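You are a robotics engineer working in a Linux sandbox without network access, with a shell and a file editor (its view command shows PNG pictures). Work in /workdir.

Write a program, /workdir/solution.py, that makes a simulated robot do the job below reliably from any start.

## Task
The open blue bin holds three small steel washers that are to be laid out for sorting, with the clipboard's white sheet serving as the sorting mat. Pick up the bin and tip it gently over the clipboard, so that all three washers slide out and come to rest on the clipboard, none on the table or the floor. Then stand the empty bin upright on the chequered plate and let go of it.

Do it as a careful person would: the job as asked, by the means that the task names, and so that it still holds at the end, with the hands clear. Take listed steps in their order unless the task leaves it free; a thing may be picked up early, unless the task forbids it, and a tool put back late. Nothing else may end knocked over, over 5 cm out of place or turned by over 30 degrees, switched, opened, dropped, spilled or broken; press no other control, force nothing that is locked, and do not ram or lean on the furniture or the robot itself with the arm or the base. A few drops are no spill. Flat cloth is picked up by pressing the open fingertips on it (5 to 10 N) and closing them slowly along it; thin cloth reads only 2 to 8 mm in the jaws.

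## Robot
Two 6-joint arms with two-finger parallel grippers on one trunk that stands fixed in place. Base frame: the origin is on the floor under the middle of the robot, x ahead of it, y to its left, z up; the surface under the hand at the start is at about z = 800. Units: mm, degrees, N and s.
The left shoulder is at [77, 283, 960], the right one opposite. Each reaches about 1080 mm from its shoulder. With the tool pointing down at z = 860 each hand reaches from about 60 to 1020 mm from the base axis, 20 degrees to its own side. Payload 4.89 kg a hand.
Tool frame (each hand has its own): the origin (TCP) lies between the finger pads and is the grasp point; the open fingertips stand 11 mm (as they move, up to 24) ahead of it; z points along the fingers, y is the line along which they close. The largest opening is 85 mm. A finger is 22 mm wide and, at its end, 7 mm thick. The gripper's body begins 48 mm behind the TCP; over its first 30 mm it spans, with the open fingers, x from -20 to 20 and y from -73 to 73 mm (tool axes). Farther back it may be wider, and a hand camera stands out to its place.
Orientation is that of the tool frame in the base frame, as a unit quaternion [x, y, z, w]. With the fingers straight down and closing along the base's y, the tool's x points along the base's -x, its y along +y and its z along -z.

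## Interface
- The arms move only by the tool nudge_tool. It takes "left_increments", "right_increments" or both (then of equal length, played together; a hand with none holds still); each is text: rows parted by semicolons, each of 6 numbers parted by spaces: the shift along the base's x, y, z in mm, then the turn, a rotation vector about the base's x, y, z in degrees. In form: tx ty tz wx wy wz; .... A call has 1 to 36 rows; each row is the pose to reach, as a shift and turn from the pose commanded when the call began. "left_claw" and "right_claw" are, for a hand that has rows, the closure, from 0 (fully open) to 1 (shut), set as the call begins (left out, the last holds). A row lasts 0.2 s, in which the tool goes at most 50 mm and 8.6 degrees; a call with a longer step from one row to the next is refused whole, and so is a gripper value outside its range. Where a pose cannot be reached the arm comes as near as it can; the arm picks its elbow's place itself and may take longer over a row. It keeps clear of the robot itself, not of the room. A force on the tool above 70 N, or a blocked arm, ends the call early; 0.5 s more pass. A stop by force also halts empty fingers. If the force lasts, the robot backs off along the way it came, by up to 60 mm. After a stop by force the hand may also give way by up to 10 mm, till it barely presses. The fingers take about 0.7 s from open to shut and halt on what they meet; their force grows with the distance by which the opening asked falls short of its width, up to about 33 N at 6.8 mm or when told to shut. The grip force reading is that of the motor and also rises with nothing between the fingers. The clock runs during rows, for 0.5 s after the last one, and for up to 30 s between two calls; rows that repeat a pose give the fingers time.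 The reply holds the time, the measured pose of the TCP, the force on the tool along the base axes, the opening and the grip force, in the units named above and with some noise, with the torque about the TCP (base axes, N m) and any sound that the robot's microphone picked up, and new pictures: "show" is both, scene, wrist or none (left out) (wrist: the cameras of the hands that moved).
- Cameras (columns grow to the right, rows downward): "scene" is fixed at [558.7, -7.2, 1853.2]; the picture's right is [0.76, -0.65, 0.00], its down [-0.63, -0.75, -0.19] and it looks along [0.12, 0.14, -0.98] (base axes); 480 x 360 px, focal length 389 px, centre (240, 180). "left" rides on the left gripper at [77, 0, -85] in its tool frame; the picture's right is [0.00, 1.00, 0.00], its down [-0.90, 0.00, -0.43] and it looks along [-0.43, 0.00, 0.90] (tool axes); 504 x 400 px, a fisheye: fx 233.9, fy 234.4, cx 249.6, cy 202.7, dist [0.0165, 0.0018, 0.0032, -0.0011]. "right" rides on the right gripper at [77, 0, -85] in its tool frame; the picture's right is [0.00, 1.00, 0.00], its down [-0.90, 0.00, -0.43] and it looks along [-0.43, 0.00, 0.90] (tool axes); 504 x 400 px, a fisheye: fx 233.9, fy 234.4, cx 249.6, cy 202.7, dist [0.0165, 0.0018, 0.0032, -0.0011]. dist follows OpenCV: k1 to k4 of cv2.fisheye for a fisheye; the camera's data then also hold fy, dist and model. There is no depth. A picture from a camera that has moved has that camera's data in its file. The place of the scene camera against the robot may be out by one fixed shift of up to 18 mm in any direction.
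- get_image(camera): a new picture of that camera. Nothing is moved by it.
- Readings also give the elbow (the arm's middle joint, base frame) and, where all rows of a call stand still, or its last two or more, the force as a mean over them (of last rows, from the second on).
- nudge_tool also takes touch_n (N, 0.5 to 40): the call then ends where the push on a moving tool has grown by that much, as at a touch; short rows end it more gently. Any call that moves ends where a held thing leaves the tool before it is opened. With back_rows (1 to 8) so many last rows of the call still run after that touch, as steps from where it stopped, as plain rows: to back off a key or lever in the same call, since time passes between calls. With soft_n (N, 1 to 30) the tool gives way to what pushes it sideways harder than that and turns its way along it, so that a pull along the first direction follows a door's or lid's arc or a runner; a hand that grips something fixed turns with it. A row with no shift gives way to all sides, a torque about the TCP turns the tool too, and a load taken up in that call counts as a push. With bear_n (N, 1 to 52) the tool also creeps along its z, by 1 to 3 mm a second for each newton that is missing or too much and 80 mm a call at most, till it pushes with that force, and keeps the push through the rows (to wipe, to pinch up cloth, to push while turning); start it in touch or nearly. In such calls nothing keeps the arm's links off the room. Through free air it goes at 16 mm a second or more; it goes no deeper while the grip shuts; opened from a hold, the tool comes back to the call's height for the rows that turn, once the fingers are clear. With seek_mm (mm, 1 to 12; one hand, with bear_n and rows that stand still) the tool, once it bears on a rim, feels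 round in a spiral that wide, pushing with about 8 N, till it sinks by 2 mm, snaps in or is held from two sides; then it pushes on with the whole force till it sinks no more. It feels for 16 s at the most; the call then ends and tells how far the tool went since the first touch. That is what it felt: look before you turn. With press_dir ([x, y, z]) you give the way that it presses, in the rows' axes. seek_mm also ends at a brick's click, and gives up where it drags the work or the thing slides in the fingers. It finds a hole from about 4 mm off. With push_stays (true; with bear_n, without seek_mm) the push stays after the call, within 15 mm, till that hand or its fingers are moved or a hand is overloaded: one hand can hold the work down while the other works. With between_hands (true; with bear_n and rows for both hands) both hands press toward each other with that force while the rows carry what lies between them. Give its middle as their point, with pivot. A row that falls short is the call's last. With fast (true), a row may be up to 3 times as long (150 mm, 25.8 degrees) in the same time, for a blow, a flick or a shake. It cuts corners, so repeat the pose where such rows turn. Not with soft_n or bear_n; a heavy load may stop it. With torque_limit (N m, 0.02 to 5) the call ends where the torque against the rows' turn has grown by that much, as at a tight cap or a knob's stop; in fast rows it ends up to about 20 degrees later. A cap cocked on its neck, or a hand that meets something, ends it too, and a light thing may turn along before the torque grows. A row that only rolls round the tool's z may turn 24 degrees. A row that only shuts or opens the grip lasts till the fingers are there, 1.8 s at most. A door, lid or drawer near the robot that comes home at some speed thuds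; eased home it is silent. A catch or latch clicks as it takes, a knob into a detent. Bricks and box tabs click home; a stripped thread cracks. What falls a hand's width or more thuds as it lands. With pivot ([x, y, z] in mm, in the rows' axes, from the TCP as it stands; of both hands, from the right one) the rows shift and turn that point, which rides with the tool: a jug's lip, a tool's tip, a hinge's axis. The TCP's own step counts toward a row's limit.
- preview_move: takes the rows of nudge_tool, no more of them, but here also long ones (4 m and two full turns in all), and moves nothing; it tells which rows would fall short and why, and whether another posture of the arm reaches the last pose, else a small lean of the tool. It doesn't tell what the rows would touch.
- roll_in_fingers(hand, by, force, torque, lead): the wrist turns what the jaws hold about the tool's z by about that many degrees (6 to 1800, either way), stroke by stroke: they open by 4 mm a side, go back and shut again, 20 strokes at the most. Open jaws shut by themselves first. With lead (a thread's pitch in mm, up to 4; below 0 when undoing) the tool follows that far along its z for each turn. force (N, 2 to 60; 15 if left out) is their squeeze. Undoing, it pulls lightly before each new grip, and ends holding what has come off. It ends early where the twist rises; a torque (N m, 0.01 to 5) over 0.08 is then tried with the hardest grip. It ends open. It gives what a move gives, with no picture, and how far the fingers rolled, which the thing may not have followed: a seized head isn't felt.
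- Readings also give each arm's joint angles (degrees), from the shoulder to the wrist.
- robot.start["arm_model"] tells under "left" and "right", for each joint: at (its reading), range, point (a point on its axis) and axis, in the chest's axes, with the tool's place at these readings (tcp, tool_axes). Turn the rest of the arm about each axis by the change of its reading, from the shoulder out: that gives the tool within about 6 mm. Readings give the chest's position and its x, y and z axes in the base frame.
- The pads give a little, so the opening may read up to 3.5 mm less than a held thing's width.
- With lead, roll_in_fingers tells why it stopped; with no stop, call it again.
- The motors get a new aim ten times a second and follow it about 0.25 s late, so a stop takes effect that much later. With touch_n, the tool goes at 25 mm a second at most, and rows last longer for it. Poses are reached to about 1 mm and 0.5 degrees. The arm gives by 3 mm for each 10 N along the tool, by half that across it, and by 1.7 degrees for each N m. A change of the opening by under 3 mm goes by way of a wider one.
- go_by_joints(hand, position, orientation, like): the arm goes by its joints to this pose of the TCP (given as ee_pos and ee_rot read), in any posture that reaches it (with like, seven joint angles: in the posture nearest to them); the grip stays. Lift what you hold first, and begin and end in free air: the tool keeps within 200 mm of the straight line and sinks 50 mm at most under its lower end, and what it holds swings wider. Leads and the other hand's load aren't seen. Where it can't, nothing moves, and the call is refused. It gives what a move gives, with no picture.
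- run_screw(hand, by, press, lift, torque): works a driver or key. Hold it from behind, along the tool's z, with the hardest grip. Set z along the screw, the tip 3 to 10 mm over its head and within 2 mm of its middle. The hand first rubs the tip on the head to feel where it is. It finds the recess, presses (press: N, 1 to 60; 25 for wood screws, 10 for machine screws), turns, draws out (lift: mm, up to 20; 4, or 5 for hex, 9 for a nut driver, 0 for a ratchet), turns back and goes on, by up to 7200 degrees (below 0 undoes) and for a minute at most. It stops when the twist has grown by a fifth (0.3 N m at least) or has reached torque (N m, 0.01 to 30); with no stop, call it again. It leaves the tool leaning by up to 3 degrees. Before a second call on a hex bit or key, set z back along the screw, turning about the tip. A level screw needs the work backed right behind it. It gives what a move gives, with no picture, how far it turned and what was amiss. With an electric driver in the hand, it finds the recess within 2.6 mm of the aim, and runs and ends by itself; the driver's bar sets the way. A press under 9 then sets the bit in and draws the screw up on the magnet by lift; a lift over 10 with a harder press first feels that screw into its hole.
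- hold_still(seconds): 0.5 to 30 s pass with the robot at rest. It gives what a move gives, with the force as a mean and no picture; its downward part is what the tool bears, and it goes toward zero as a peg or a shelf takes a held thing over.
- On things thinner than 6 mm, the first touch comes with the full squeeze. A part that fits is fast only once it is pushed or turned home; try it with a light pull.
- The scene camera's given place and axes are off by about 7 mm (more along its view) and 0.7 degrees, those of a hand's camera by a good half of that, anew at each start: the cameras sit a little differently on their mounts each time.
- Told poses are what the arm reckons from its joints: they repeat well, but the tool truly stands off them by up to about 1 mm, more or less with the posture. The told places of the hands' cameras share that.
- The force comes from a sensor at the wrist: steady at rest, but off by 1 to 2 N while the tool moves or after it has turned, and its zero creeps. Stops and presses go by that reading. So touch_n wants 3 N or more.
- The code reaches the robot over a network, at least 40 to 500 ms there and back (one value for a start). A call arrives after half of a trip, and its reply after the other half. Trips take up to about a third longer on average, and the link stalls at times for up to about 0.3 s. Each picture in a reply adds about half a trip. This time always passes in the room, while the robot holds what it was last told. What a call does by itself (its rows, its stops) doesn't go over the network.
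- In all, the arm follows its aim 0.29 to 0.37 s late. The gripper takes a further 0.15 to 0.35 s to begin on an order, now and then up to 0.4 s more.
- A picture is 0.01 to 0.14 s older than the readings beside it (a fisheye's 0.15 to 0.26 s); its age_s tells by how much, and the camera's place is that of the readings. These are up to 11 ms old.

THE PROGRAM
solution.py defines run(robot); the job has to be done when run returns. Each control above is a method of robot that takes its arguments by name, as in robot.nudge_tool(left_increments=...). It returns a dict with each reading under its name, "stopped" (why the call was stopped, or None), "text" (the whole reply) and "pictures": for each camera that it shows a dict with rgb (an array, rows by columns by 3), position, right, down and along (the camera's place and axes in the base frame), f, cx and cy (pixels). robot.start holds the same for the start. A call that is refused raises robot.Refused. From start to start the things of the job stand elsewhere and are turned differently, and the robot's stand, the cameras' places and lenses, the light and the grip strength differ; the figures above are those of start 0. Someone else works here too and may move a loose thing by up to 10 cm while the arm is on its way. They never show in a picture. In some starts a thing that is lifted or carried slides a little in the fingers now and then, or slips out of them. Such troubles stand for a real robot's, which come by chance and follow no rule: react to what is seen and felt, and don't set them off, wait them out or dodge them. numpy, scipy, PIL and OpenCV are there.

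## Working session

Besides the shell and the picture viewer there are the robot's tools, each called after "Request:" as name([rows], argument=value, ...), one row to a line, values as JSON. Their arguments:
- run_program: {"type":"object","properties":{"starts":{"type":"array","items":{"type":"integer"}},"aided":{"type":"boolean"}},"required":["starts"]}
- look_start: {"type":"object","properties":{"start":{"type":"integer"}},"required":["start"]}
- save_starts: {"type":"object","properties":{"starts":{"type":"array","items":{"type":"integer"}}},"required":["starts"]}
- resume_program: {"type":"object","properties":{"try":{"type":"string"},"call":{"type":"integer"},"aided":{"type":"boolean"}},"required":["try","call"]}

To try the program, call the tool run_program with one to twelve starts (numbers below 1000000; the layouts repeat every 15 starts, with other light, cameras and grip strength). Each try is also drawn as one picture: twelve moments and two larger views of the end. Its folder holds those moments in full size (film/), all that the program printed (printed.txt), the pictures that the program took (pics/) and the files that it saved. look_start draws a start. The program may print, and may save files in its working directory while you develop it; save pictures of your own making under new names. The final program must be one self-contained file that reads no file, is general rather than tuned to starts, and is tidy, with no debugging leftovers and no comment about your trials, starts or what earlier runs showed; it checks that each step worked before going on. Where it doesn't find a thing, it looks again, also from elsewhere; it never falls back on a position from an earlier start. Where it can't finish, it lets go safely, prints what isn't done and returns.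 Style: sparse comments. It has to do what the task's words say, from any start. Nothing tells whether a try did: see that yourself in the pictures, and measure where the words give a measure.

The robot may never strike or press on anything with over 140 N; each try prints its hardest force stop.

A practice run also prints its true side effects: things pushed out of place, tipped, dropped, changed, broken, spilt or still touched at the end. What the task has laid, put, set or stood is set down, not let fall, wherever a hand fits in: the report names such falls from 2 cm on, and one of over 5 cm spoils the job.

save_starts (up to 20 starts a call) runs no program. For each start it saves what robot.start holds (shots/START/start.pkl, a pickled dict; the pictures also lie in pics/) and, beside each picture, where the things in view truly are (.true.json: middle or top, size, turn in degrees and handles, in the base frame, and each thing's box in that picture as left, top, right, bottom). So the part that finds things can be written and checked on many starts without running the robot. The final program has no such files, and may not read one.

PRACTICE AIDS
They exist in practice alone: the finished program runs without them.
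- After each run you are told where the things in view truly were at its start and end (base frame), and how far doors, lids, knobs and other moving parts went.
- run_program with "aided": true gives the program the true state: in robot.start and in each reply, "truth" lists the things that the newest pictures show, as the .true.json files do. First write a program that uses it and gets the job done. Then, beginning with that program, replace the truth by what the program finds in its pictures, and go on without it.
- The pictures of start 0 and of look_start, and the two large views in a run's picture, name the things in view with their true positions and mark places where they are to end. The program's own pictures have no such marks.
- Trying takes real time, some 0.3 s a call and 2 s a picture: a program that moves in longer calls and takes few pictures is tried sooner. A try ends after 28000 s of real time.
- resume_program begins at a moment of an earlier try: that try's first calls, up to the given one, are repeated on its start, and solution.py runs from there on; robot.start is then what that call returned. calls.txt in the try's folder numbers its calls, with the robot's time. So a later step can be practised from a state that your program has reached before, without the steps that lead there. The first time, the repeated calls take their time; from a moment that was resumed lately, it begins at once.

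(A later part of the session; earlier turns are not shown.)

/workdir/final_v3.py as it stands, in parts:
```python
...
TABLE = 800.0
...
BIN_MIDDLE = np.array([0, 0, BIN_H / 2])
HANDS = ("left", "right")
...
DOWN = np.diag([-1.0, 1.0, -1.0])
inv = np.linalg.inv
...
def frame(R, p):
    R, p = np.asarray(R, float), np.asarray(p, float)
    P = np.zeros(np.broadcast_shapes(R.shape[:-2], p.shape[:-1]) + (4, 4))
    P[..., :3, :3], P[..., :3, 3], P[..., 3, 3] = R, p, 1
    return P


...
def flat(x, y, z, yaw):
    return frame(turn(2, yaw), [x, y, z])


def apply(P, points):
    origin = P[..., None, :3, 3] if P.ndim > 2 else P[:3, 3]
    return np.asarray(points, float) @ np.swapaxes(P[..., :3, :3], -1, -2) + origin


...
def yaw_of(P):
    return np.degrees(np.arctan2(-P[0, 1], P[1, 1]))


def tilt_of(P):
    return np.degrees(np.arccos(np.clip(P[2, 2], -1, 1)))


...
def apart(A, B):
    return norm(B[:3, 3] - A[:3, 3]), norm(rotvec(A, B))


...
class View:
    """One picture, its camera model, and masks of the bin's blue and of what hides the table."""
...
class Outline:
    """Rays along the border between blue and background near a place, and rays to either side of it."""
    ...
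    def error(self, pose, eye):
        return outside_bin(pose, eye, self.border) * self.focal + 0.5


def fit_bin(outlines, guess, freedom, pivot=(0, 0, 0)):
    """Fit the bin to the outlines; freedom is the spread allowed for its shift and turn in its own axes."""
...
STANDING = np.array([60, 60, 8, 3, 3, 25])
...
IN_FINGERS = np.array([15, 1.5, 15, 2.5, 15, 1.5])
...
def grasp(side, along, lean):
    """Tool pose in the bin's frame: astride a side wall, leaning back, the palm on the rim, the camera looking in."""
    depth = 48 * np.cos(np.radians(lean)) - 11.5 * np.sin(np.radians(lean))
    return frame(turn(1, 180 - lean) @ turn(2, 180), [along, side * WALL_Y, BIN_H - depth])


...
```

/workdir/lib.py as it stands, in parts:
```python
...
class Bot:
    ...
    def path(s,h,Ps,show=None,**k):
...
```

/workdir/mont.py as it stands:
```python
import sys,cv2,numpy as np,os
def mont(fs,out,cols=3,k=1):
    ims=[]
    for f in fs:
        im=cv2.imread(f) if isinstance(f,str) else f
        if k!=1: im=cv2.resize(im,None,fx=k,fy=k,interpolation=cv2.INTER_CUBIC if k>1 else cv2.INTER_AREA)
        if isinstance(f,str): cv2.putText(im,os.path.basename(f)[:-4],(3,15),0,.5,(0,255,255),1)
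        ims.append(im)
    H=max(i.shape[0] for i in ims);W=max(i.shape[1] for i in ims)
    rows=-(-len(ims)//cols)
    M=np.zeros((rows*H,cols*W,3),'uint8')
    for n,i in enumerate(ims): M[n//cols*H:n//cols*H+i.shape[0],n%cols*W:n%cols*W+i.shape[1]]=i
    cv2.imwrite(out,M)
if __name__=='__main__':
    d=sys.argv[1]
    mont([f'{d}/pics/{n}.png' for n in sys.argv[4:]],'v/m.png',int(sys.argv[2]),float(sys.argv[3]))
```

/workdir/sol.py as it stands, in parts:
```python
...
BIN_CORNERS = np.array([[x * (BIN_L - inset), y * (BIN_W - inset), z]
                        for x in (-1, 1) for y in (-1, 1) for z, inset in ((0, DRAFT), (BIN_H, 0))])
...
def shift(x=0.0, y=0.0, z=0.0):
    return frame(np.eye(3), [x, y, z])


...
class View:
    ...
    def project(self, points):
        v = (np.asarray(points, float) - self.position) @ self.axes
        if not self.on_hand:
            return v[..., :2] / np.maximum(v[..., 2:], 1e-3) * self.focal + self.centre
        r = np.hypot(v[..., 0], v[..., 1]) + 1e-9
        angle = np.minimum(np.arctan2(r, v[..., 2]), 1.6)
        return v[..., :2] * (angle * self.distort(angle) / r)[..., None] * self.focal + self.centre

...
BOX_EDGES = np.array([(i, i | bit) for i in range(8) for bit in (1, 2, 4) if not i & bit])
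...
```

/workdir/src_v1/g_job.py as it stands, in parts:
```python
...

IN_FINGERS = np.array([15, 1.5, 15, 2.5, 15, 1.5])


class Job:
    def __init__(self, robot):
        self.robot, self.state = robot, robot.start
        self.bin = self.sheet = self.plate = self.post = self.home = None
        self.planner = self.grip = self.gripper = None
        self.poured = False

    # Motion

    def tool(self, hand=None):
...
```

View /workdir/v/m.png

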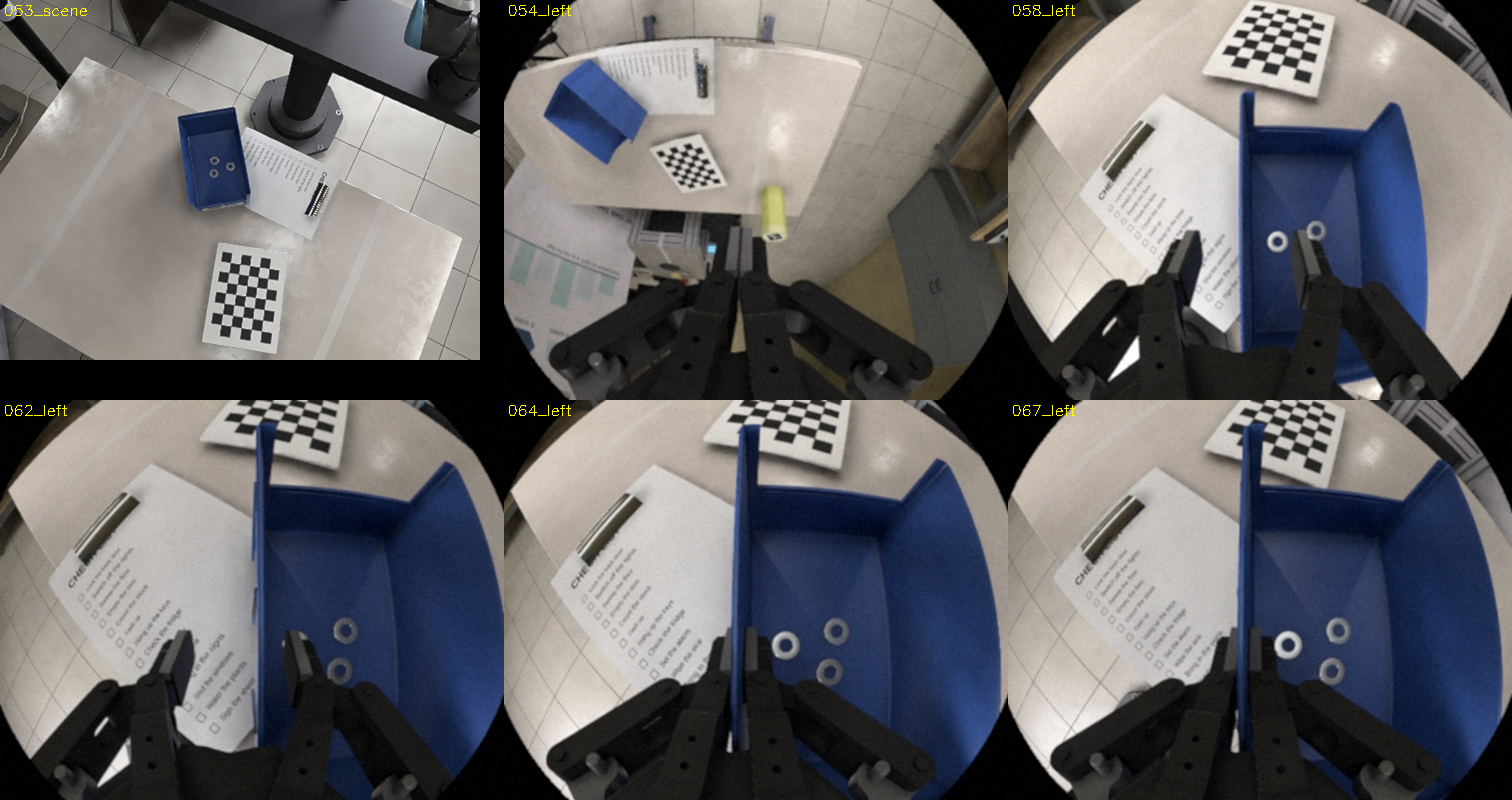

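```bash
cd /workdir && cat > t_closed.py <<'EOF'
import json,sys,glob,os,numpy as np,cv2
from PIL import Image
from multiprocessing import Pool
from final_v3 import *
def meta(f): return json.load(open(f[:-4]+'.json'))
def pic(f):
    p=meta(f);p['rgb']=np.array(Image.open(f).convert('RGB'));return p
def toolof(p):
    A=np.array([p['right'],p['down'],p['along']]).T
    C=np.array([[0,1,0],[-.9,0,-.43],[-.43,0,.9]]).T
    R=Rotation.from_matrix(A@inv(C)).as_matrix()
    return frame(R,np.array(p['position'])-R@[77,0,-85])
arms=np.array([[0,0,-5000,10.]])
def rel(g,G):
    r=Rotation.from_matrix(g[:3,:3]@G[:3,:3].T).as_rotvec(degrees=True);return r
def one(d):
    out=[]
    fs=sorted(f for f in glob.glob(d+'/pics/*.png') if not f.endswith('scene.png'))
    allf=sorted(glob.glob(d+'/pics/*.png'))
    cs={m:{h:np.zeros(3) for h in HANDS} for m in METHODS}
    for i in range(2,len(allf)):
        a,b,c=allf[i-2:i+1];h=c.split('_')[-1][:-4]
        if h=='scene' or not(a.endswith(h+'.png') and b.endswith(h+'.png')):continue
        Ta,Tb,Tc=(toolof(meta(f)) for f in (a,b,c))
        if apart(Tb,Tc)[0]>4 or not 40<Ta[2,3]-Tb[2,3]<110 or Tc[2,3]>915:continue
        lean=tilt_of(Tc@frame(DOWN,[0,0,0]))
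        best=None
        v=View(pic(b),arms)
        for side in (1,-1):
            for al in (-15,-40,-60):
                G=grasp(side,al,lean);B=Tb@inv(G);B=flat(B[0,3],B[1,3],TABLE,yaw_of(B))
                o=Outline(v,apply(B,BIN_MIDDLE),300);e=np.median(np.abs(o.error(B,o.eye))) if len(o.border)>25 else 1e9
                if best is None or e<best[0]:best=e,G,B
        _,G,B0=best
        row=[d[5:]+' '+os.path.basename(c)[:-4]+' s%+d'%np.sign(G[1,3])]
        for m,fn in METHODS.items():
            def view(f):
                p=pic(f);T=toolof(p);p['position']=np.array(p['position'])+T[:3,:3]@cs[m][h];return View(p,arms)
            B=B0
            for f in (a,b): B,q=fit_bin([Outline(view(f),apply(B,BIN_MIDDLE),300)],B,STANDING,BIN_MIDDLE)
            v=view(c);seen,q=fn([Outline(v,apply(B,BIN_MIDDLE),400)],B,Tc,G)
            g=inv(seen)@Tc;raw=g.copy();g[1,3]=G[1,3];g[2,3]=np.median([g[2,3],G[2,3],Tc[2,3]-TABLE])
            cs[m][h]=cs[m][h]+(inv(g)@inv(seen)@Tc)[:3,3]
            v=view(c);H=Tc@inv(g);P,q2=fit_bin([Outline(v,apply(H,BIN_MIDDLE),400)],H,IN_FINGERS,g[:3,3])
            row.append([q,*rel(raw,G),*(raw-G)[:3,3],q2,*rel(inv(P)@Tc,G),*cs[m][h]])
        out.append(row)
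    return out
def old(o,B,T,G): return fit_bin(o,B,IN_FINGERS,G[:3,3])
def new(fr):
    def f(o,B,T,G):
        g=G.copy();g[[0,2],3]=(inv(B)@T)[[0,2],3]
        return fit_bin(o,T@inv(g),np.array(fr),g[:3,3])
    return f
METHODS={'old':old,'a':new([15,6,15,2.5,15,1.5]),'b':new([8,6,8,1,3,1])}
if __name__=='__main__':
    ds=sorted(sum((glob.glob('runs/%s_*'%n) for n in sys.argv[1:]),[]))
    with Pool(2) as p: R=sum(p.map(one,ds,1),[])
    for r in R: print('%-28s'%r[0],' | '.join('q%.2f r%+5.1f %+5.1f %+5.1f y%+5.1f q%.2f'%(x[0],x[1],x[2],x[3],x[5],x[7]) for x in r[1:]))
    import pickle;pickle.dump(R,open('v/closed.pkl','wb'))
EOF
OMP_NUM_THREADS=1 timeout 560 python3 t_closed.py 036 025 023
```

```text
023_start100 012_left s-1    q1.00 r -0.1  -0.7  -0.5 y -0.1 q1.00 | q1.00 r -0.1  -0.6  -0.4 y -0.1 q1.00 | q1.00 r -0.1  -0.6  -0.4 y -0.2 q1.00
023_start101 011_left s+1    q1.00 r -0.1  -0.5  +0.3 y -1.2 q1.00 | q1.00 r -0.1  -0.5  +0.3 y -1.2 q1.00 | q1.00 r -0.1  -0.5  +0.3 y -1.1 q1.00
023_start102 009_left s+1    q1.00 r -0.5  -0.1  +0.1 y -4.0 q1.00 | q1.00 r -0.5  -0.1  +0.2 y -4.1 q1.00 | q1.00 r -0.4  -0.1  +0.2 y -4.1 q1.00
023_start102 083_left s+1    q1.00 r -0.4  -0.1  +0.5 y +0.0 q1.00 | q1.00 r -0.3  -0.1  +0.4 y +0.2 q1.00 | q1.00 r -0.3  -0.1  +0.4 y +0.2 q1.00
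023_start103 011_left s-1    q1.00 r -0.2  -1.3  -1.2 y -1.3 q1.00 | q1.00 r -0.2  -1.2  -1.1 y -1.6 q1.00 | q1.00 r -0.1  -1.1  -0.9 y -1.8 q1.00
023_start104 011_left s-1    q1.00 r +0.7  -0.1  -0.1 y +1.7 q1.00 | q1.00 r +0.5  -0.3  -0.4 y +2.2 q1.00 | q1.00 r +0.5  -0.3  -0.5 y +2.1 q1.00
023_start105 012_left s+1    q1.00 r -0.3  +0.2  +0.1 y -2.3 q1.00 | q1.00 r -0.3  +0.2  +0.1 y -2.3 q1.00 | q1.00 r -0.3  +0.2  +0.1 y -2.3 q1.00
023_start106 012_left s+1    q1.00 r -0.5  -0.1  -0.2 y -5.4 q1.00 | q1.00 r -0.6  -0.1  -0.2 y -5.5 q1.00 | q1.00 r -0.5  -0.1  -0.2 y -5.5 q1.00
023_start106 067_left s+1    q1.00 r -0.7  -0.1  -0.3 y -0.1 q1.00 | q1.00 r -0.7  -0.1  -0.3 y +0.0 q1.00 | q1.00 r -0.6  -0.1  -0.3 y +0.0 q1.00
023_start107 012_left s+1    q1.00 r -0.1  +0.3  +0.3 y -0.4 q1.00 | q1.00 r -0.2  +0.2  +0.4 y -0.6 q1.00 | q1.00 r -0.2  +0.2  +0.4 y -0.5 q1.00
023_start108 012_left s+1    q1.00 r -0.4  -0.1  -0.1 y -3.2 q1.00 | q1.00 r -0.5  -0.1  -0.1 y -3.2 q1.00 | q1.00 r -0.4  -0.1  -0.1 y -3.2 q1.00
023_start108 044_left s+1    q1.00 r -0.4  -0.1  -0.0 y +0.0 q1.00 | q1.00 r -0.4  -0.1  -0.0 y +0.1 q1.00 | q1.00 r -0.4  -0.1  -0.0 y +0.1 q1.00
023_start109 011_left s-1    q1.00 r -0.2  -1.1  -1.6 y -0.2 q1.00 | q1.00 r -0.2  -1.1  -1.6 y -0.1 q1.00 | q1.00 r -0.1  -0.9  -1.5 y -0.2 q1.00
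023_start110 011_left s-1    q1.00 r +0.0  -0.3  -0.6 y -0.5 q1.00 | q1.00 r -0.0  -0.3  -0.6 y -0.5 q1.00 | q1.00 r +0.0  -0.3  -0.6 y -0.6 q1.00
023_start111 011_left s+1    q0.97 r -0.3  -0.6  +0.8 y +1.3 q0.95 | q0.95 r -0.3  -0.6  +0.8 y +1.2 q0.95 | q0.97 r -0.3  -0.6  +0.8 y +1.3 q0.95
025_start112 011_left s+1    q1.00 r -0.4  -0.1  +0.0 y +0.4 q1.00 | q1.00 r -0.4  -0.1  +0.0 y +0.4 q1.00 | q1.00 r -0.3  -0.1  +0.0 y +0.4 q1.00
025_start113 012_left s+1    q1.00 r -0.2  +0.3  +0.7 y +1.5 q1.00 | q1.00 r -0.3  +0.2  +0.7 y +1.4 q1.00 | q1.00 r -0.2  +0.3  +0.7 y +1.4 q1.00
025_start114 012_left s-1    q1.00 r -0.1  -1.1  -1.1 y -1.8 q1.00 | q1.00 r -0.1  -0.9  -0.9 y -2.3 q1.00 | q1.00 r -0.1  -0.7  -0.8 y -2.5 q1.00
025_start114 071_left s-1    q1.00 r -0.1  -1.1  -1.5 y +0.4 q1.00 | q1.00 r -0.1  -1.0  -1.5 y +0.8 q1.00 | q1.00 r -0.0  -0.9  -1.4 y +0.9 q1.00
025_start114 093_left s-1    q1.00 r -0.0  -0.9  -0.9 y -0.9 q1.00 | q1.00 r -0.1  -0.9  -0.8 y -0.9 q1.00 | q1.00 r -0.0  -0.6  -0.8 y -0.9 q1.00
025_start115 011_left s-1    q1.00 r -0.1  -0.8  -1.0 y +0.1 q1.00 | q1.00 r -0.2  -0.7  -0.9 y -0.1 q1.00 | q1.00 r -0.1  -0.6  -0.8 y -0.1 q1.00
025_start116 011_left s+1    q1.00 r -0.1  +0.0  +0.5 y +0.3 q1.00 | q1.00 r -0.1  +0.0  +0.5 y +0.2 q1.00 | q1.00 r -0.1  +0.0  +0.5 y +0.3 q1.00
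025_start116 031_left s+1    q1.00 r -0.2  +0.1  +0.3 y -0.0 q1.00 | q1.00 r -0.2  +0.1  +0.3 y -0.0 q1.00 | q1.00 r -0.2  +0.1  +0.3 y -0.0 q1.00
025_start116 109_left s+1    q0.99 r -0.8  +6.4  +0.0 y -0.5 q0.97 | q0.97 r -0.9  +5.9  +0.3 y -0.8 q0.97 | q0.98 r -0.4  +2.0  +0.7 y -0.9 q0.97
025_start116 137_left s+1    q1.00 r +0.0  +0.1  +0.4 y +0.4 q1.00 | q1.00 r +0.0  +0.1  +0.4 y +0.8 q1.00 | q1.00 r +0.0  +0.1  +0.4 y +0.9 q1.00
025_start117 009_left s+1    q1.00 r -0.2  -0.2  +0.2 y -0.2 q1.00 | q1.00 r -0.2  -0.2  +0.2 y -0.2 q1.00 | q1.00 r -0.2  -0.2  +0.2 y -0.2 q1.00
025_start118 012_left s-1    q1.00 r +0.5  -1.1  -0.4 y -0.2 q1.00 | q1.00 r +0.5  -1.0  -0.3 y -0.3 q1.00 | q1.00 r +0.4  -0.9  -0.4 y -0.4 q1.00
025_start119 012_left s-1    q1.00 r +0.2  -0.4  -1.4 y -1.2 q1.00 | q1.00 r +0.1  -0.3  -1.3 y -1.5 q1.00 | q1.00 r +0.1  -0.2  -1.3 y -1.6 q1.00
025_start120 012_left s+1    q1.00 r -0.0  +0.1  +0.2 y -0.1 q1.00 | q1.00 r -0.0  +0.1  +0.2 y -0.1 q1.00 | q1.00 r -0.0  +0.1  +0.2 y -0.1 q1.00
025_start121 011_left s+1    q1.00 r -0.2  +0.0  +0.0 y +0.0 q1.00 | q1.00 r -0.3  +0.0  +0.0 y -0.0 q1.00 | q1.00 r -0.2  +0.0  +0.0 y +0.0 q1.00
025_start122 012_left s+1    q1.00 r +0.2  +0.2  +0.1 y -0.4 q1.00 | q1.00 r +0.1  +0.1  +0.1 y -0.5 q1.00 | q1.00 r +0.1  +0.1  +0.1 y -0.5 q1.00
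025_start123 012_right s-1   q1.00 r -0.3  -0.9  -0.7 y +1.0 q1.00 | q1.00 r -0.2  -0.7  -0.7 y +1.0 q1.00 | q1.00 r -0.2  -0.6  -0.6 y +1.0 q1.00
025_start123 035_left s+1    q0.99 r +0.5  -0.2  +1.2 y +1.0 q0.99 | q0.99 r +0.5  -0.2  +1.2 y +1.0 q0.99 | q0.99 r +0.5  -0.1  +1.2 y +1.1 q0.99
036_start124 012_left s-1    q1.00 r -0.1  -2.1  -1.4 y -0.5 q1.00 | q1.00 r -0.2  -1.8  -1.3 y -0.7 q1.00 | q1.00 r -0.2  -1.6  -1.2 y -0.8 q1.00
036_start125 011_left s-1    q1.00 r -0.1  -0.3  -0.9 y +0.8 q1.00 | q1.00 r -0.0  -0.3  -0.9 y +0.9 q1.00 | q1.00 r -0.0  -0.3  -0.9 y +0.8 q1.00
036_start126 012_left s+1    q0.89 r +0.2  -0.9  +2.1 y +2.5 q0.89 | q0.87 r -2.4  +0.6  -0.5 y +7.3 q0.89 | q0.86 r +0.1  -0.6  +1.8 y +3.0 q0.88
036_start127 011_left s+1    q1.00 r -0.5  +0.1  +0.4 y -1.3 q1.00 | q1.00 r -0.5  +0.0  +0.4 y -1.3 q1.00 | q1.00 r -0.5  +0.1  +0.4 y -1.3 q1.00
036_start128 012_left s+1    q1.00 r -0.7  +0.1  +0.3 y -3.2 q1.00 | q1.00 r -0.7  +0.1  +0.3 y -3.3 q1.00 | q1.00 r -0.6  +0.1  +0.3 y -3.2 q1.00
036_start129 011_left s-1    q1.00 r -0.0  -0.2  -0.9 y +3.2 q1.00 | q1.00 r -0.0  -0.2  -0.9 y +3.2 q1.00 | q1.00 r -0.0  -0.2  -0.9 y +3.2 q1.00
036_start130 012_left s-1    q1.00 r +0.2  -0.3  -1.1 y +0.4 q1.00 | q1.00 r +0.2  -0.3  -1.1 y +0.4 q1.00 | q1.00 r +0.2  -0.3  -1.0 y +0.3 q1.00
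036_start130 031_left s-1    q1.00 r +0.0  +0.1  -1.1 y +0.1 q1.00 | q1.00 r +0.0  +0.0  -1.1 y +0.2 q1.00 | q1.00 r +0.1  +0.1  -1.1 y +0.1 q1.00
036_start130 050_left s-1    q1.00 r +0.2  -0.1  -1.0 y -0.4 q1.00 | q1.00 r +0.1  -0.1  -1.0 y -0.5 q1.00 | q1.00 r +0.1  -0.1  -0.9 y -0.4 q1.00
036_start130 080_left s-1    q1.00 r +0.2  -0.4  -1.1 y +0.2 q1.00 | q1.00 r +0.2  -0.4  -1.1 y +0.2 q1.00 | q1.00 r +0.2  -0.3  -1.1 y +0.2 q1.00
036_start131 012_left s+1    q1.00 r -0.0  -0.1  +0.2 y -1.7 q1.00 | q1.00 r -0.3  -0.2  +0.3 y -1.9 q1.00 | q1.00 r -0.2  -0.2  +0.3 y -1.8 q1.00
036_start131 030_left s+1    q1.00 r -0.2  -0.2  +0.1 y -0.1 q1.00 | q1.00 r -0.2  -0.2  +0.1 y +0.0 q1.00 | q1.00 r -0.2  -0.2  +0.1 y +0.0 q1.00
036_start132 009_left s+1    q1.00 r -0.0  +0.1  +1.1 y +1.1 q1.00 | q1.00 r +0.0  +0.2  +0.9 y +1.4 q1.00 | q1.00 r -0.0  +0.3  +0.9 y +1.5 q1.00
036_start133 012_left s-1    q0.66 r +1.3  +1.9  +0.0 y +2.0 q0.63 | q0.59 r -0.5  +1.3  -1.7 y +5.4 q0.58 | q0.61 r -0.1  +1.4  -1.4 y +4.7 q0.59
036_start133 043_left s-1    q0.60 r -0.0  +1.9  -0.9 y +1.8 q0.59 | q0.57 r -0.8  +1.6  -1.7 y -0.1 q0.56 | q0.59 r -0.2  +1.7  -1.2 y -0.3 q0.58
036_start133 064_left s+1    q0.79 r -7.9  +3.9  -5.2 y -2.8 q0.80 | q1.00 r -0.7  +1.2  +0.1 y-11.7 q1.00 | q1.00 r -0.6  +1.2  +0.2 y-10.8 q1.00
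036_start133 120_left s+1    q1.00 r -0.7  +0.1  -0.2 y -8.1 q1.00 | q1.00 r -0.8  +0.1  -0.1 y +0.2 q1.00 | q1.00 r -0.7  +0.1  -0.0 y +0.2 q1.00
036_start134 011_left s-1    q1.00 r -0.1  -0.6  -1.5 y -0.8 q1.00 | q1.00 r +0.0  -0.4  -1.2 y -1.3 q1.00 | q1.00 r +0.1  -0.3  -1.1 y -1.6 q1.00
036_start135 012_left s+1    q1.00 r -0.3  -0.0  +0.1 y -4.5 q1.00 | q1.00 r -0.5  -0.1  +0.1 y -4.7 q1.00 | q1.00 r -0.4  -0.1  +0.1 y -4.7 q1.00
```

```bash
cd /workdir && cat > t_133c.py <<'EOF'
from t_closed import *
from mont import mont
ims=[]
for f,side in (('runs/036_start133/pics/012_left.png',-1),('runs/036_start126/pics/012_left.png',1),('runs/036_start129/pics/011_left.png',-1)):
  p=pic(f);T=toolof(p);v=View(p,arms)
  G=grasp(side,-15,38)
  res=[]
  for dy in (-9,-6,-3,0,3,6,9):
    g=G.copy();g[1,3]+=dy
    o=Outline(v,apply(T@inv(g),BIN_MIDDLE),400)
    P,q=fit_bin([o],T@inv(g),np.array([15,3,15,1,15,1]),g[:3,3]);r=inv(P)@T
    print(f[5:],dy,'q%.2f'%q,rel(r,G).round(1),(r-G)[:3,3].round(1));res.append((q,P))
  P=max(res,key=lambda a:a[0])[1]
  im=cv2.resize(v.rgb[:,:,::-1].astype('uint8'),None,fx=2,fy=2,interpolation=cv2.INTER_CUBIC)
  e=o.error(P,o.eye)
  for u,k in zip(v.project(v.position+o.border*100),e): cv2.circle(im,tuple(map(int,2*u)),1,(0,255,0) if abs(k)<2.5 else (0,0,255) if k>0 else (255,0,255),-1)
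  for i,j in BOX_EDGES:
    pts=v.project(apply(P,BIN_CORNERS[i]+np.linspace(0,1,60)[:,None]*(BIN_CORNERS[j]-BIN_CORNERS[i])))
    cv2.polylines(im,[(2*pts).astype(np.int32)],False,(0,255,255),1)
  ims.append(im[:700,(0 if side<0 else 400):(600 if side<0 else 1000)])
mont(ims,'v/m.png',3)
EOF
python3 t_133c.py
```

```text
036_start133/pics/012_left.png -9 q1.00 [ 0.4  0.4 -0.6] [ 1.3 -7.   0. ]
036_start133/pics/012_left.png -6 q1.00 [ 0.3  0.3 -0.8] [ 0.8 -6.5  0.1]
036_start133/pics/012_left.png -3 q0.63 [ 0.3  2.4 -0.7] [ 8.6  3.4 -3.2]
036_start133/pics/012_left.png 0 q0.62 [ 0.2  2.3 -1. ] [ 8.1  3.9 -3.1]
036_start133/pics/012_left.png 3 q0.61 [-0.   2.1 -1.2] [ 7.6  4.4 -2.9]
036_start133/pics/012_left.png 6 q0.60 [-0.2  2.  -1.4] [ 7.2  4.9 -2.9]
036_start133/pics/012_left.png 9 q0.59 [-0.3  1.9 -1.7] [ 6.8  5.4 -2.9]
036_start126/pics/012_left.png -9 q0.89 [ 0.1 -0.3  2.1] [-1.2  2.5 -0.3]
036_start126/pics/012_left.png -6 q0.89 [ 0.1 -0.3  2.1] [-1.1  2.6 -0.2]
036_start126/pics/012_left.png -3 q0.88 [ 0.1 -0.2  2. ] [-1.   2.7 -0.2]
036_start126/pics/012_left.png 0 q0.86 [ 0.1 -0.2  1.9] [-0.8  2.9 -0.1]
036_start126/pics/012_left.png 3 q0.86 [ 0.1 -0.1  1.8] [-0.6  3.1 -0. ]
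036_start126/pics/012_left.png 6 q0.90 [-1.6  0.9  0.1] [ 4.   6.3 -2.1]
036_start126/pics/012_left.png 9 q0.90 [-1.7  1.1 -0.2] [ 4.5  6.8 -2.2]
036_start129/pics/011_left.png -9 q1.00 [-0.  -0.1 -0.8] [-26.5   3.1   0.6]
036_start129/pics/011_left.png -6 q1.00 [-0.  -0.1 -0.9] [-26.5   3.1   0.5]
036_start129/pics/011_left.png -3 q1.00 [-0.  -0.1 -0.9] [-26.5   3.1   0.5]
036_start129/pics/011_left.png 0 q1.00 [-0.  -0.2 -0.9] [-26.6   3.2   0.4]
036_start129/pics/011_left.png 3 q1.00 [ 0.  -0.2 -0.9] [-26.6   3.2   0.4]
036_start129/pics/011_left.png 6 q1.00 [ 0.  -0.2 -0.9] [-26.6   3.2   0.3]
036_start129/pics/011_left.png 9 q1.00 [ 0.  -0.2 -0.9] [-26.7   3.3   0.3]
```

View /workdir/v/m.png

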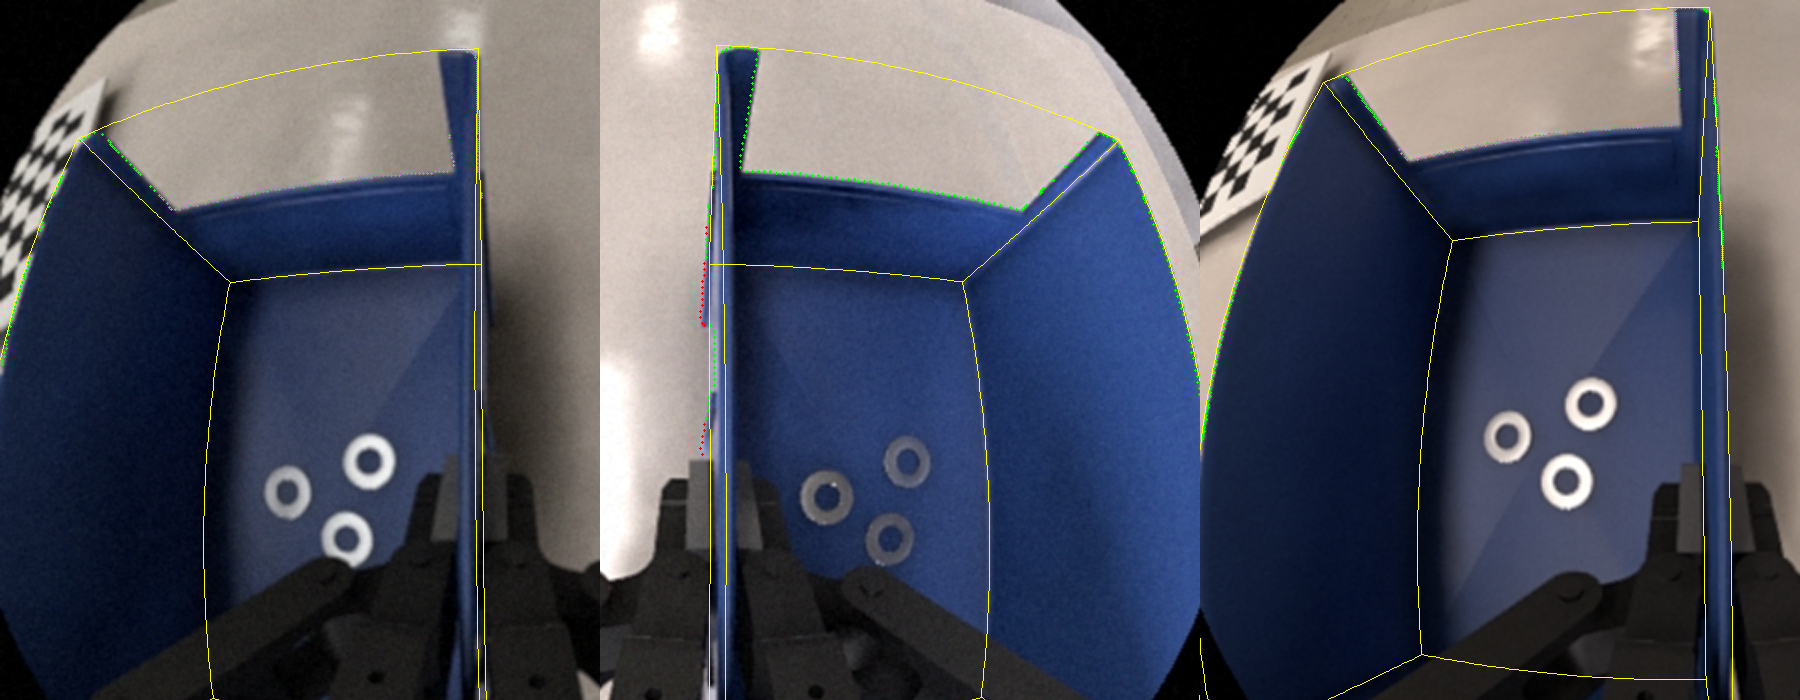

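```bash
cd /workdir && python3 - <<'EOF'
s=open('t_closed.py').read()
s=s.replace("""METHODS={'old':old,'a':new([15,6,15,2.5,15,1.5]),'b':new([8,6,8,1,3,1])}""",
"""def multi(fr):
    def f(o,B,T,G):
        g=frame(G[:3,:3],[0,G[1,3],0]+(inv(B)@T)[:3,3]*[1,0,1])
        return max((fit_bin(o,T@inv(g)@shift(y=y),np.array(fr),g[:3,3]) for y in (0,-6,6)),key=lambda a:round(a[1],1))
    return f
METHODS={'old':old,'a':multi([15,1.5,15,2.5,15,1.5]),'b':multi([15,3,15,1,15,1])}""")
s=s.replace("for r in R: print(","for r in R:\n      if min(x[0] for x in r[1:])<.93 or max(abs(np.array(x[1:4])).max() for x in r[1:])>2.2 or np.ptp([x[5] for x in r[1:]])>1.5: print(")
s=s.replace("    import pickle;","    A=np.array([r[1:] for r in R]);print(len(A),'mean q',A[:,:,0].mean(0),'min q',A[:,:,0].min(0),'max roll',abs(A[:,:,1]).max(0),'max yaw',abs(A[:,:,3]).max(0))\n    import pickle;")
open('t_closed.py','w').write(s)
EOF
ls runs | cut -c1-3 | uniq -c | tr '\n' ' '; OMP_NUM_THREADS=1 timeout 570 python3 t_closed.py 036 025 023 022 021 020 019 018
```

```text
      1 002       1 003       2 004       2 008       2 009       6 010       6 011       1 012       8 013       1 014      12 015       1 016      12 017       1 018      12 019       1 020      12 021       2 022      12 023       6 024      12 025       1 026       1 027       1 028       1 029       1 030       1 031       1 032       1 033       1 034       1 035      12 036       2 037 019_start56 082_left s-1     q0.01 r -0.4 -10.8  +6.3 y -6.6 q0.01 | q0.01 r +2.1  -8.9  +4.4 y -1.9 q0.01 | q0.01 r +0.6 -14.3  +5.2 y -4.0 q0.01
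019_start56 102_left s+1     q0.95 r +0.1  -1.0  +0.5 y +5.5 q0.95 | q0.95 r +0.1  -1.1  +0.6 y +1.8 q0.95 | q0.95 r +0.1  -1.1  +0.5 y +3.4 q0.95
021_start49 056_right s-1    q0.00 r -0.8  +0.7  +0.5 y -6.6 q0.00 | q0.00 r +0.7  -1.9  -1.5 y -3.1 q0.00 | q0.00 r -0.7  -2.3  +0.5 y -6.8 q0.00
021_start49 088_right s-1    q1.00 r +0.2  -0.6  -0.7 y +5.6 q1.00 | q1.00 r +0.1  -0.6  -0.6 y +2.0 q1.00 | q1.00 r +0.2  -0.6  -0.6 y +5.7 q1.00
021_start60 066_right s+1    q0.56 r -4.1  +1.8  +0.0 y -3.3 q0.56 | q0.55 r -1.8  +2.2  -0.0 y -1.9 q0.56 | q0.55 r -1.1  +2.5  +0.1 y -1.6 q0.56
021_start66 066_right s+1    q0.66 r -1.4  +9.8  +0.3 y -0.0 q0.65 | q0.67 r -1.2  +8.2  +0.3 y +0.0 q0.65 | q0.67 r -0.8  +8.3  +0.4 y +0.1 q0.65
021_start72 009_left s-1     q0.71 r +2.4  +1.3  +1.1 y +0.1 q0.71 | q0.97 r +0.6  +0.0  -0.5 y -6.2 q0.97 | q0.97 r +0.5  +0.1  -0.4 y -6.4 q0.97
021_start72 033_left s+1     q1.00 r -0.6  -1.1  +0.1 y -4.9 q1.00 | q1.00 r -0.8  -0.5  +0.4 y +0.3 q1.00 | q1.00 r -0.7  -0.6  +0.4 y +0.6 q1.00
025_start116 109_left s+1    q0.99 r -0.8  +6.4  +0.0 y -0.5 q0.97 | q0.97 r -0.8  +6.1  +0.2 y -0.7 q0.97 | q0.98 r -0.6  +5.6  +0.2 y -0.7 q0.97
036_start126 012_left s+1    q0.89 r +0.2  -0.9  +2.1 y +2.5 q0.89 | q0.90 r +0.2  -0.9  +2.2 y +2.4 q0.89 | q0.86 r +0.1  -0.7  +1.9 y +2.9 q0.88
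036_start133 012_left s-1    q0.66 r +1.3  +1.9  +0.0 y +2.0 q0.63 | q1.00 r +0.2  -0.4  -1.0 y -6.1 q1.00 | q1.00 r +0.3  -0.3  -0.8 y -6.5 q1.00
036_start133 043_left s-1    q0.60 r -0.0  +1.9  -0.9 y +1.8 q0.59 | q0.97 r +0.3  -0.4  -0.7 y -0.6 q0.97 | q0.97 r +0.4  -0.3  -0.5 y -0.8 q0.97
036_start133 064_left s+1    q0.79 r -7.9  +3.9  -5.2 y -2.8 q0.80 | q1.00 r -0.7  +1.2  +0.2 y +0.3 q1.00 | q1.00 r -0.6  +1.2  +0.2 y +0.8 q1.00
036_start133 120_left s+1    q1.00 r -0.7  +0.1  -0.2 y -8.1 q1.00 | q1.00 r -0.8  +0.1  -0.1 y +0.2 q1.00 | q1.00 r -0.7  +0.1  -0.0 y +0.2 q1.00
124 mean q [0.96310451 0.97237973 0.97249828] min q [0.00016089 0.00034901 0.00019729] max roll [7.88789132 2.08265533 1.07565659] max yaw [6.33351568 4.42002979 5.24125756]
```

```bash
cd /workdir && python3 -c "
from mont import mont
mont(['runs/021_start60/pics/066_right.png','runs/021_start66/pics/066_right.png','runs/019_start56/pics/082_left.png','runs/021_start49/pics/056_right.png'],'v/m.png',4,0.8)"; grep -h closed runs/021_start60/trace.txt runs/021_start66/trace.txt runs/019_start56/trace.txt runs/021_start49/trace.txt | cut -c1-200; grep -n "set_claw(1.0)" -A22 src/g_job.py | sed -n 1,30p
```

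```text
 23.3 #9 closed 1.00 <736 -118 796.3 y1.0 t0.4 r-0.1> <-16 71 98.4 y179.7 t141.6 r-0.2> 3.30
 95.1 #54 closed 1.00 <726 -108 797.4 y-100.2 t1.1 r-0.2> <40 -71 99.6 y0.2 t142.1 r0.6> 50.70
 22.9 #9 closed 1.00 <732 -168 792.2 y-1.2 t0.5 r-0.2> <-14 71 102.5 y-179.3 t142.4 r0.7> 3.20
 95.0 #54 closed 1.00 <722 -165 806.9 y-89.5 t0.2 r-0.1> <15 -72 87.3 y0.3 t142.0 r0.7> 50.70
 24.4 #8 closed 1.00 <779 -17 798.3 y-1.0 t1.1 r-0.8> <-19 75 96.2 y-178.9 t141.7 r-0.4> 3.00
103.7 #53 closed 1.00 <1060 355 800.2 y69.3 t1.4 r-1.2> <-19 70 104.1 y-179.4 t134.5 r-0.4> 3.00
130.4 #65 closed 1.00 <1060 333 801.5 y62.7 t0.9 r-0.6> <-17 73 93.2 y-179.5 t141.9 r-0.7> 3.00
158.6 #83 closed 0.95 <781 -16 800.8 y62.8 t1.8 r-1.4> <-16 71 94.2 y-179.5 t141.7 r-0.1> 3.00
181.8 #99 closed 0.99 <782 -19 801.6 y62.5 t1.6 r-1.2> <-16 72 93.0 y-179.3 t142.0 r-0.2> 2.70
204.8 #115 closed 0.97 <782 -19 801.2 y62.6 t1.6 r-1.2> <-17 72 93.3 y-179.3 t141.7 r-0.0> 3.00
228.7 #132 closed 0.97 <782 -23 801.3 y62.3 t1.7 r-1.2> <-16 72 93.2 y-179.2 t141.7 r-0.2> 2.70
251.7 #148 closed 0.94 <783 -22 801.2 y62.3 t1.8 r-1.4> <-18 72 93.5 y-179.3 t141.5 r-0.2> 3.00
274.9 #164 closed 1.00 <783 -24 801.0 y62.7 t1.5 r-1.1> <-16 72 93.7 y-179.3 t141.7 r-0.1> 2.70
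298.0 #180 closed 0.99 <784 -25 801.4 y62.7 t1.4 r-1.0> <-16 72 92.9 y-179.4 t141.8 r-0.1> 2.70
 23.0 #8 closed 1.00 <832 -144 803.0 y0.4 t0.5 r0.4> <-39 -70 92.5 y179.5 t142.7 r-0.2> 3.10
 88.0 #44 closed 1.00 <812 62 816.7 y159.9 t5.1 r-0.6> <21 -71 83.8 y0.3 t149.6 r-0.4> 0.00
137.8 #70 closed 1.00 <831 -143 802.4 y-29.2 t0.8 r0.6> <-16 -72 92.0 y179.4 t141.8 r-0.2> 0.00
216.7 #117 closed 1.00 <825 -141 799.6 y-31.2 t0.3 r-0.2> <-15 71 94.0 y-179.5 t142.2 r0.4> 0.00
261.5 #138 closed 1.00 <827 -143 802.5 y0.6 t0.4 r-0.3> <-18 72 93.2 y-179.6 t141.2 r0.2> 3.10
239:        self.set_claw(1.0)
240-        view, tool = self.look(planner.hand), self.tool()
241-        seen, quality = fit_bin([Outline(view, apply(self.bin, BIN_MIDDLE), 400)], self.bin, IN_FINGERS, grip[:3, 3])
242-        trace("closed", quality, seen, inv(seen) @ tool, self.state["left_finger_gap"])
243-        if quality < 0.45 or not self.holding():
244-            self.set_claw(AJAR)
245-            self.follow(path[:1])
246-            self.bin = None
247-            raise Regrasp
248-        # The fingers and the palm tell where the wall and the rim are, and so how far the camera is off.
249-        self.grip = inv(seen) @ tool
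250-        self.grip[1, 3] = grip[1, 3]
251-        if touched and tilt_of(seen) < 3:
252-            self.grip[2, 3] = np.median([self.grip[2, 3], grip[2, 3], tool[2, 3] - TABLE])
253-        self.camera_shift[planner.hand] += (inv(self.grip) @ inv(seen) @ tool)[:3, 3]
254-        self.first_grip, self.gripper, self.bin = self.grip, view.gripper, None
255-
256-    def carry(self, bins, mm=45.0, degrees=8.0, **guards):
257-        """Move the held bin through the poses; if it falls, get clear of it."""
258-        stopped = self.follow(np.asarray(bins) @ self.grip, mm=mm, degrees=degrees, **guards)
259-        if stopped:
260-            trace("stopped", stopped[:100])
261-        if self.gap() >= 12:
262:            self.set_claw(1.0)
263-        if not self.holding():
264-            self.bin, self.grip = self.held(), None
265-            self.tipped_yaw = yaw_of(self.bin)
266-            if self.gap() >= 12:
267-                self.set_claw(AJAR)
268-            self.follow([shift(*70 * self.bin[:3, 2] + [0, 0, 30]) @ self.tool()], mm=15)
```

View /workdir/v/m.png

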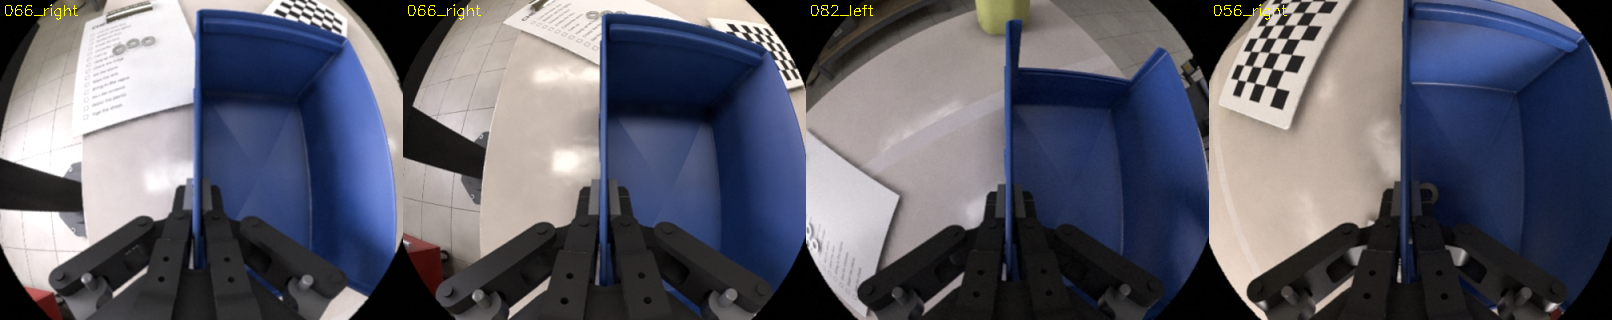

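```bash
cd /workdir && grep -n "IN_FINGERS" src/*.py && python3 - <<'EOF'
import glob
f=[f for f in glob.glob('src/*.py') if 'IN_FINGERS = ' in open(f).read()][0]
s=open(f).read()
s=s.replace('''IN_FINGERS = np.array([15, 1.5, 15, 2.5, 15, 1.5])
''','''IN_FINGERS = np.array([15, 1.5, 15, 2.5, 15, 1.5])
JUST_GRIPPED = np.array([15, 3, 15, 1, 15, 1])


def fit_gripped(view, standing, tool, grip):
    """The bin as the fingers have shut on it: they square and centre its wall, but the camera may sit aside."""
    along, _, height = (inv(standing) @ tool)[:3, 3]
    grip = frame(grip[:3, :3], [along, grip[1, 3], height])
    outlines = [Outline(view, apply(standing, BIN_MIDDLE), 400)]
    return max((fit_bin(outlines, tool @ inv(grip) @ shift(y=y), JUST_GRIPPED, grip[:3, 3]) for y in (0, -6, 6)),
               key=lambda fit: fit[1])
''')
open(f,'w').write(s)
s=open('src/g_job.py').read()
s=s.replace('''fit_bin([Outline(view, apply(self.bin, BIN_MIDDLE), 400)], self.bin, IN_FINGERS, grip[:3, 3])''','fit_gripped(view, self.bin, tool, grip)')
open('src/g_job.py','w').write(s)
EOF
python3 final.py; diff final_v3.py solution.py; cp solution.py final_v4.py; sh build.sh
```

```text
src/d_bin.py:88:IN_FINGERS = np.array([15, 1.5, 15, 2.5, 15, 1.5])
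src/g_job.py:164:        pose, quality = fit_bin(outlines, expected, IN_FINGERS, pivot)
src/g_job.py:168:                retry = fit_bin(outlines, expected @ frame(R, pivot - R @ pivot), IN_FINGERS, pivot)
src/g_job.py:241:        seen, quality = fit_bin([Outline(view, apply(self.bin, BIN_MIDDLE), 400)], self.bin, IN_FINGERS, grip[:3, 3])
unused global _
1237 lines; trace False False False
424a425,434
> JUST_GRIPPED = np.array([15, 3, 15, 1, 15, 1])
> 
> 
> def fit_gripped(view, standing, tool, grip):
>     """The bin as the fingers have shut on it: they square and centre its wall, but the camera may sit aside."""
>     along, _, height = (inv(standing) @ tool)[:3, 3]
>     grip = frame(grip[:3, :3], [along, grip[1, 3], height])
>     outlines = [Outline(view, apply(standing, BIN_MIDDLE), 400)]
>     return max((fit_bin(outlines, tool @ inv(grip) @ shift(y=y), JUST_GRIPPED, grip[:3, 3]) for y in (0, -6, 6)),
>                key=lambda fit: fit[1])
993c1003
<         seen, quality = fit_bin([Outline(view, apply(self.bin, BIN_MIDDLE), 400)], self.bin, IN_FINGERS, grip[:3, 3])
---
>         seen, quality = fit_gripped(view, self.bin, tool, grip)
```

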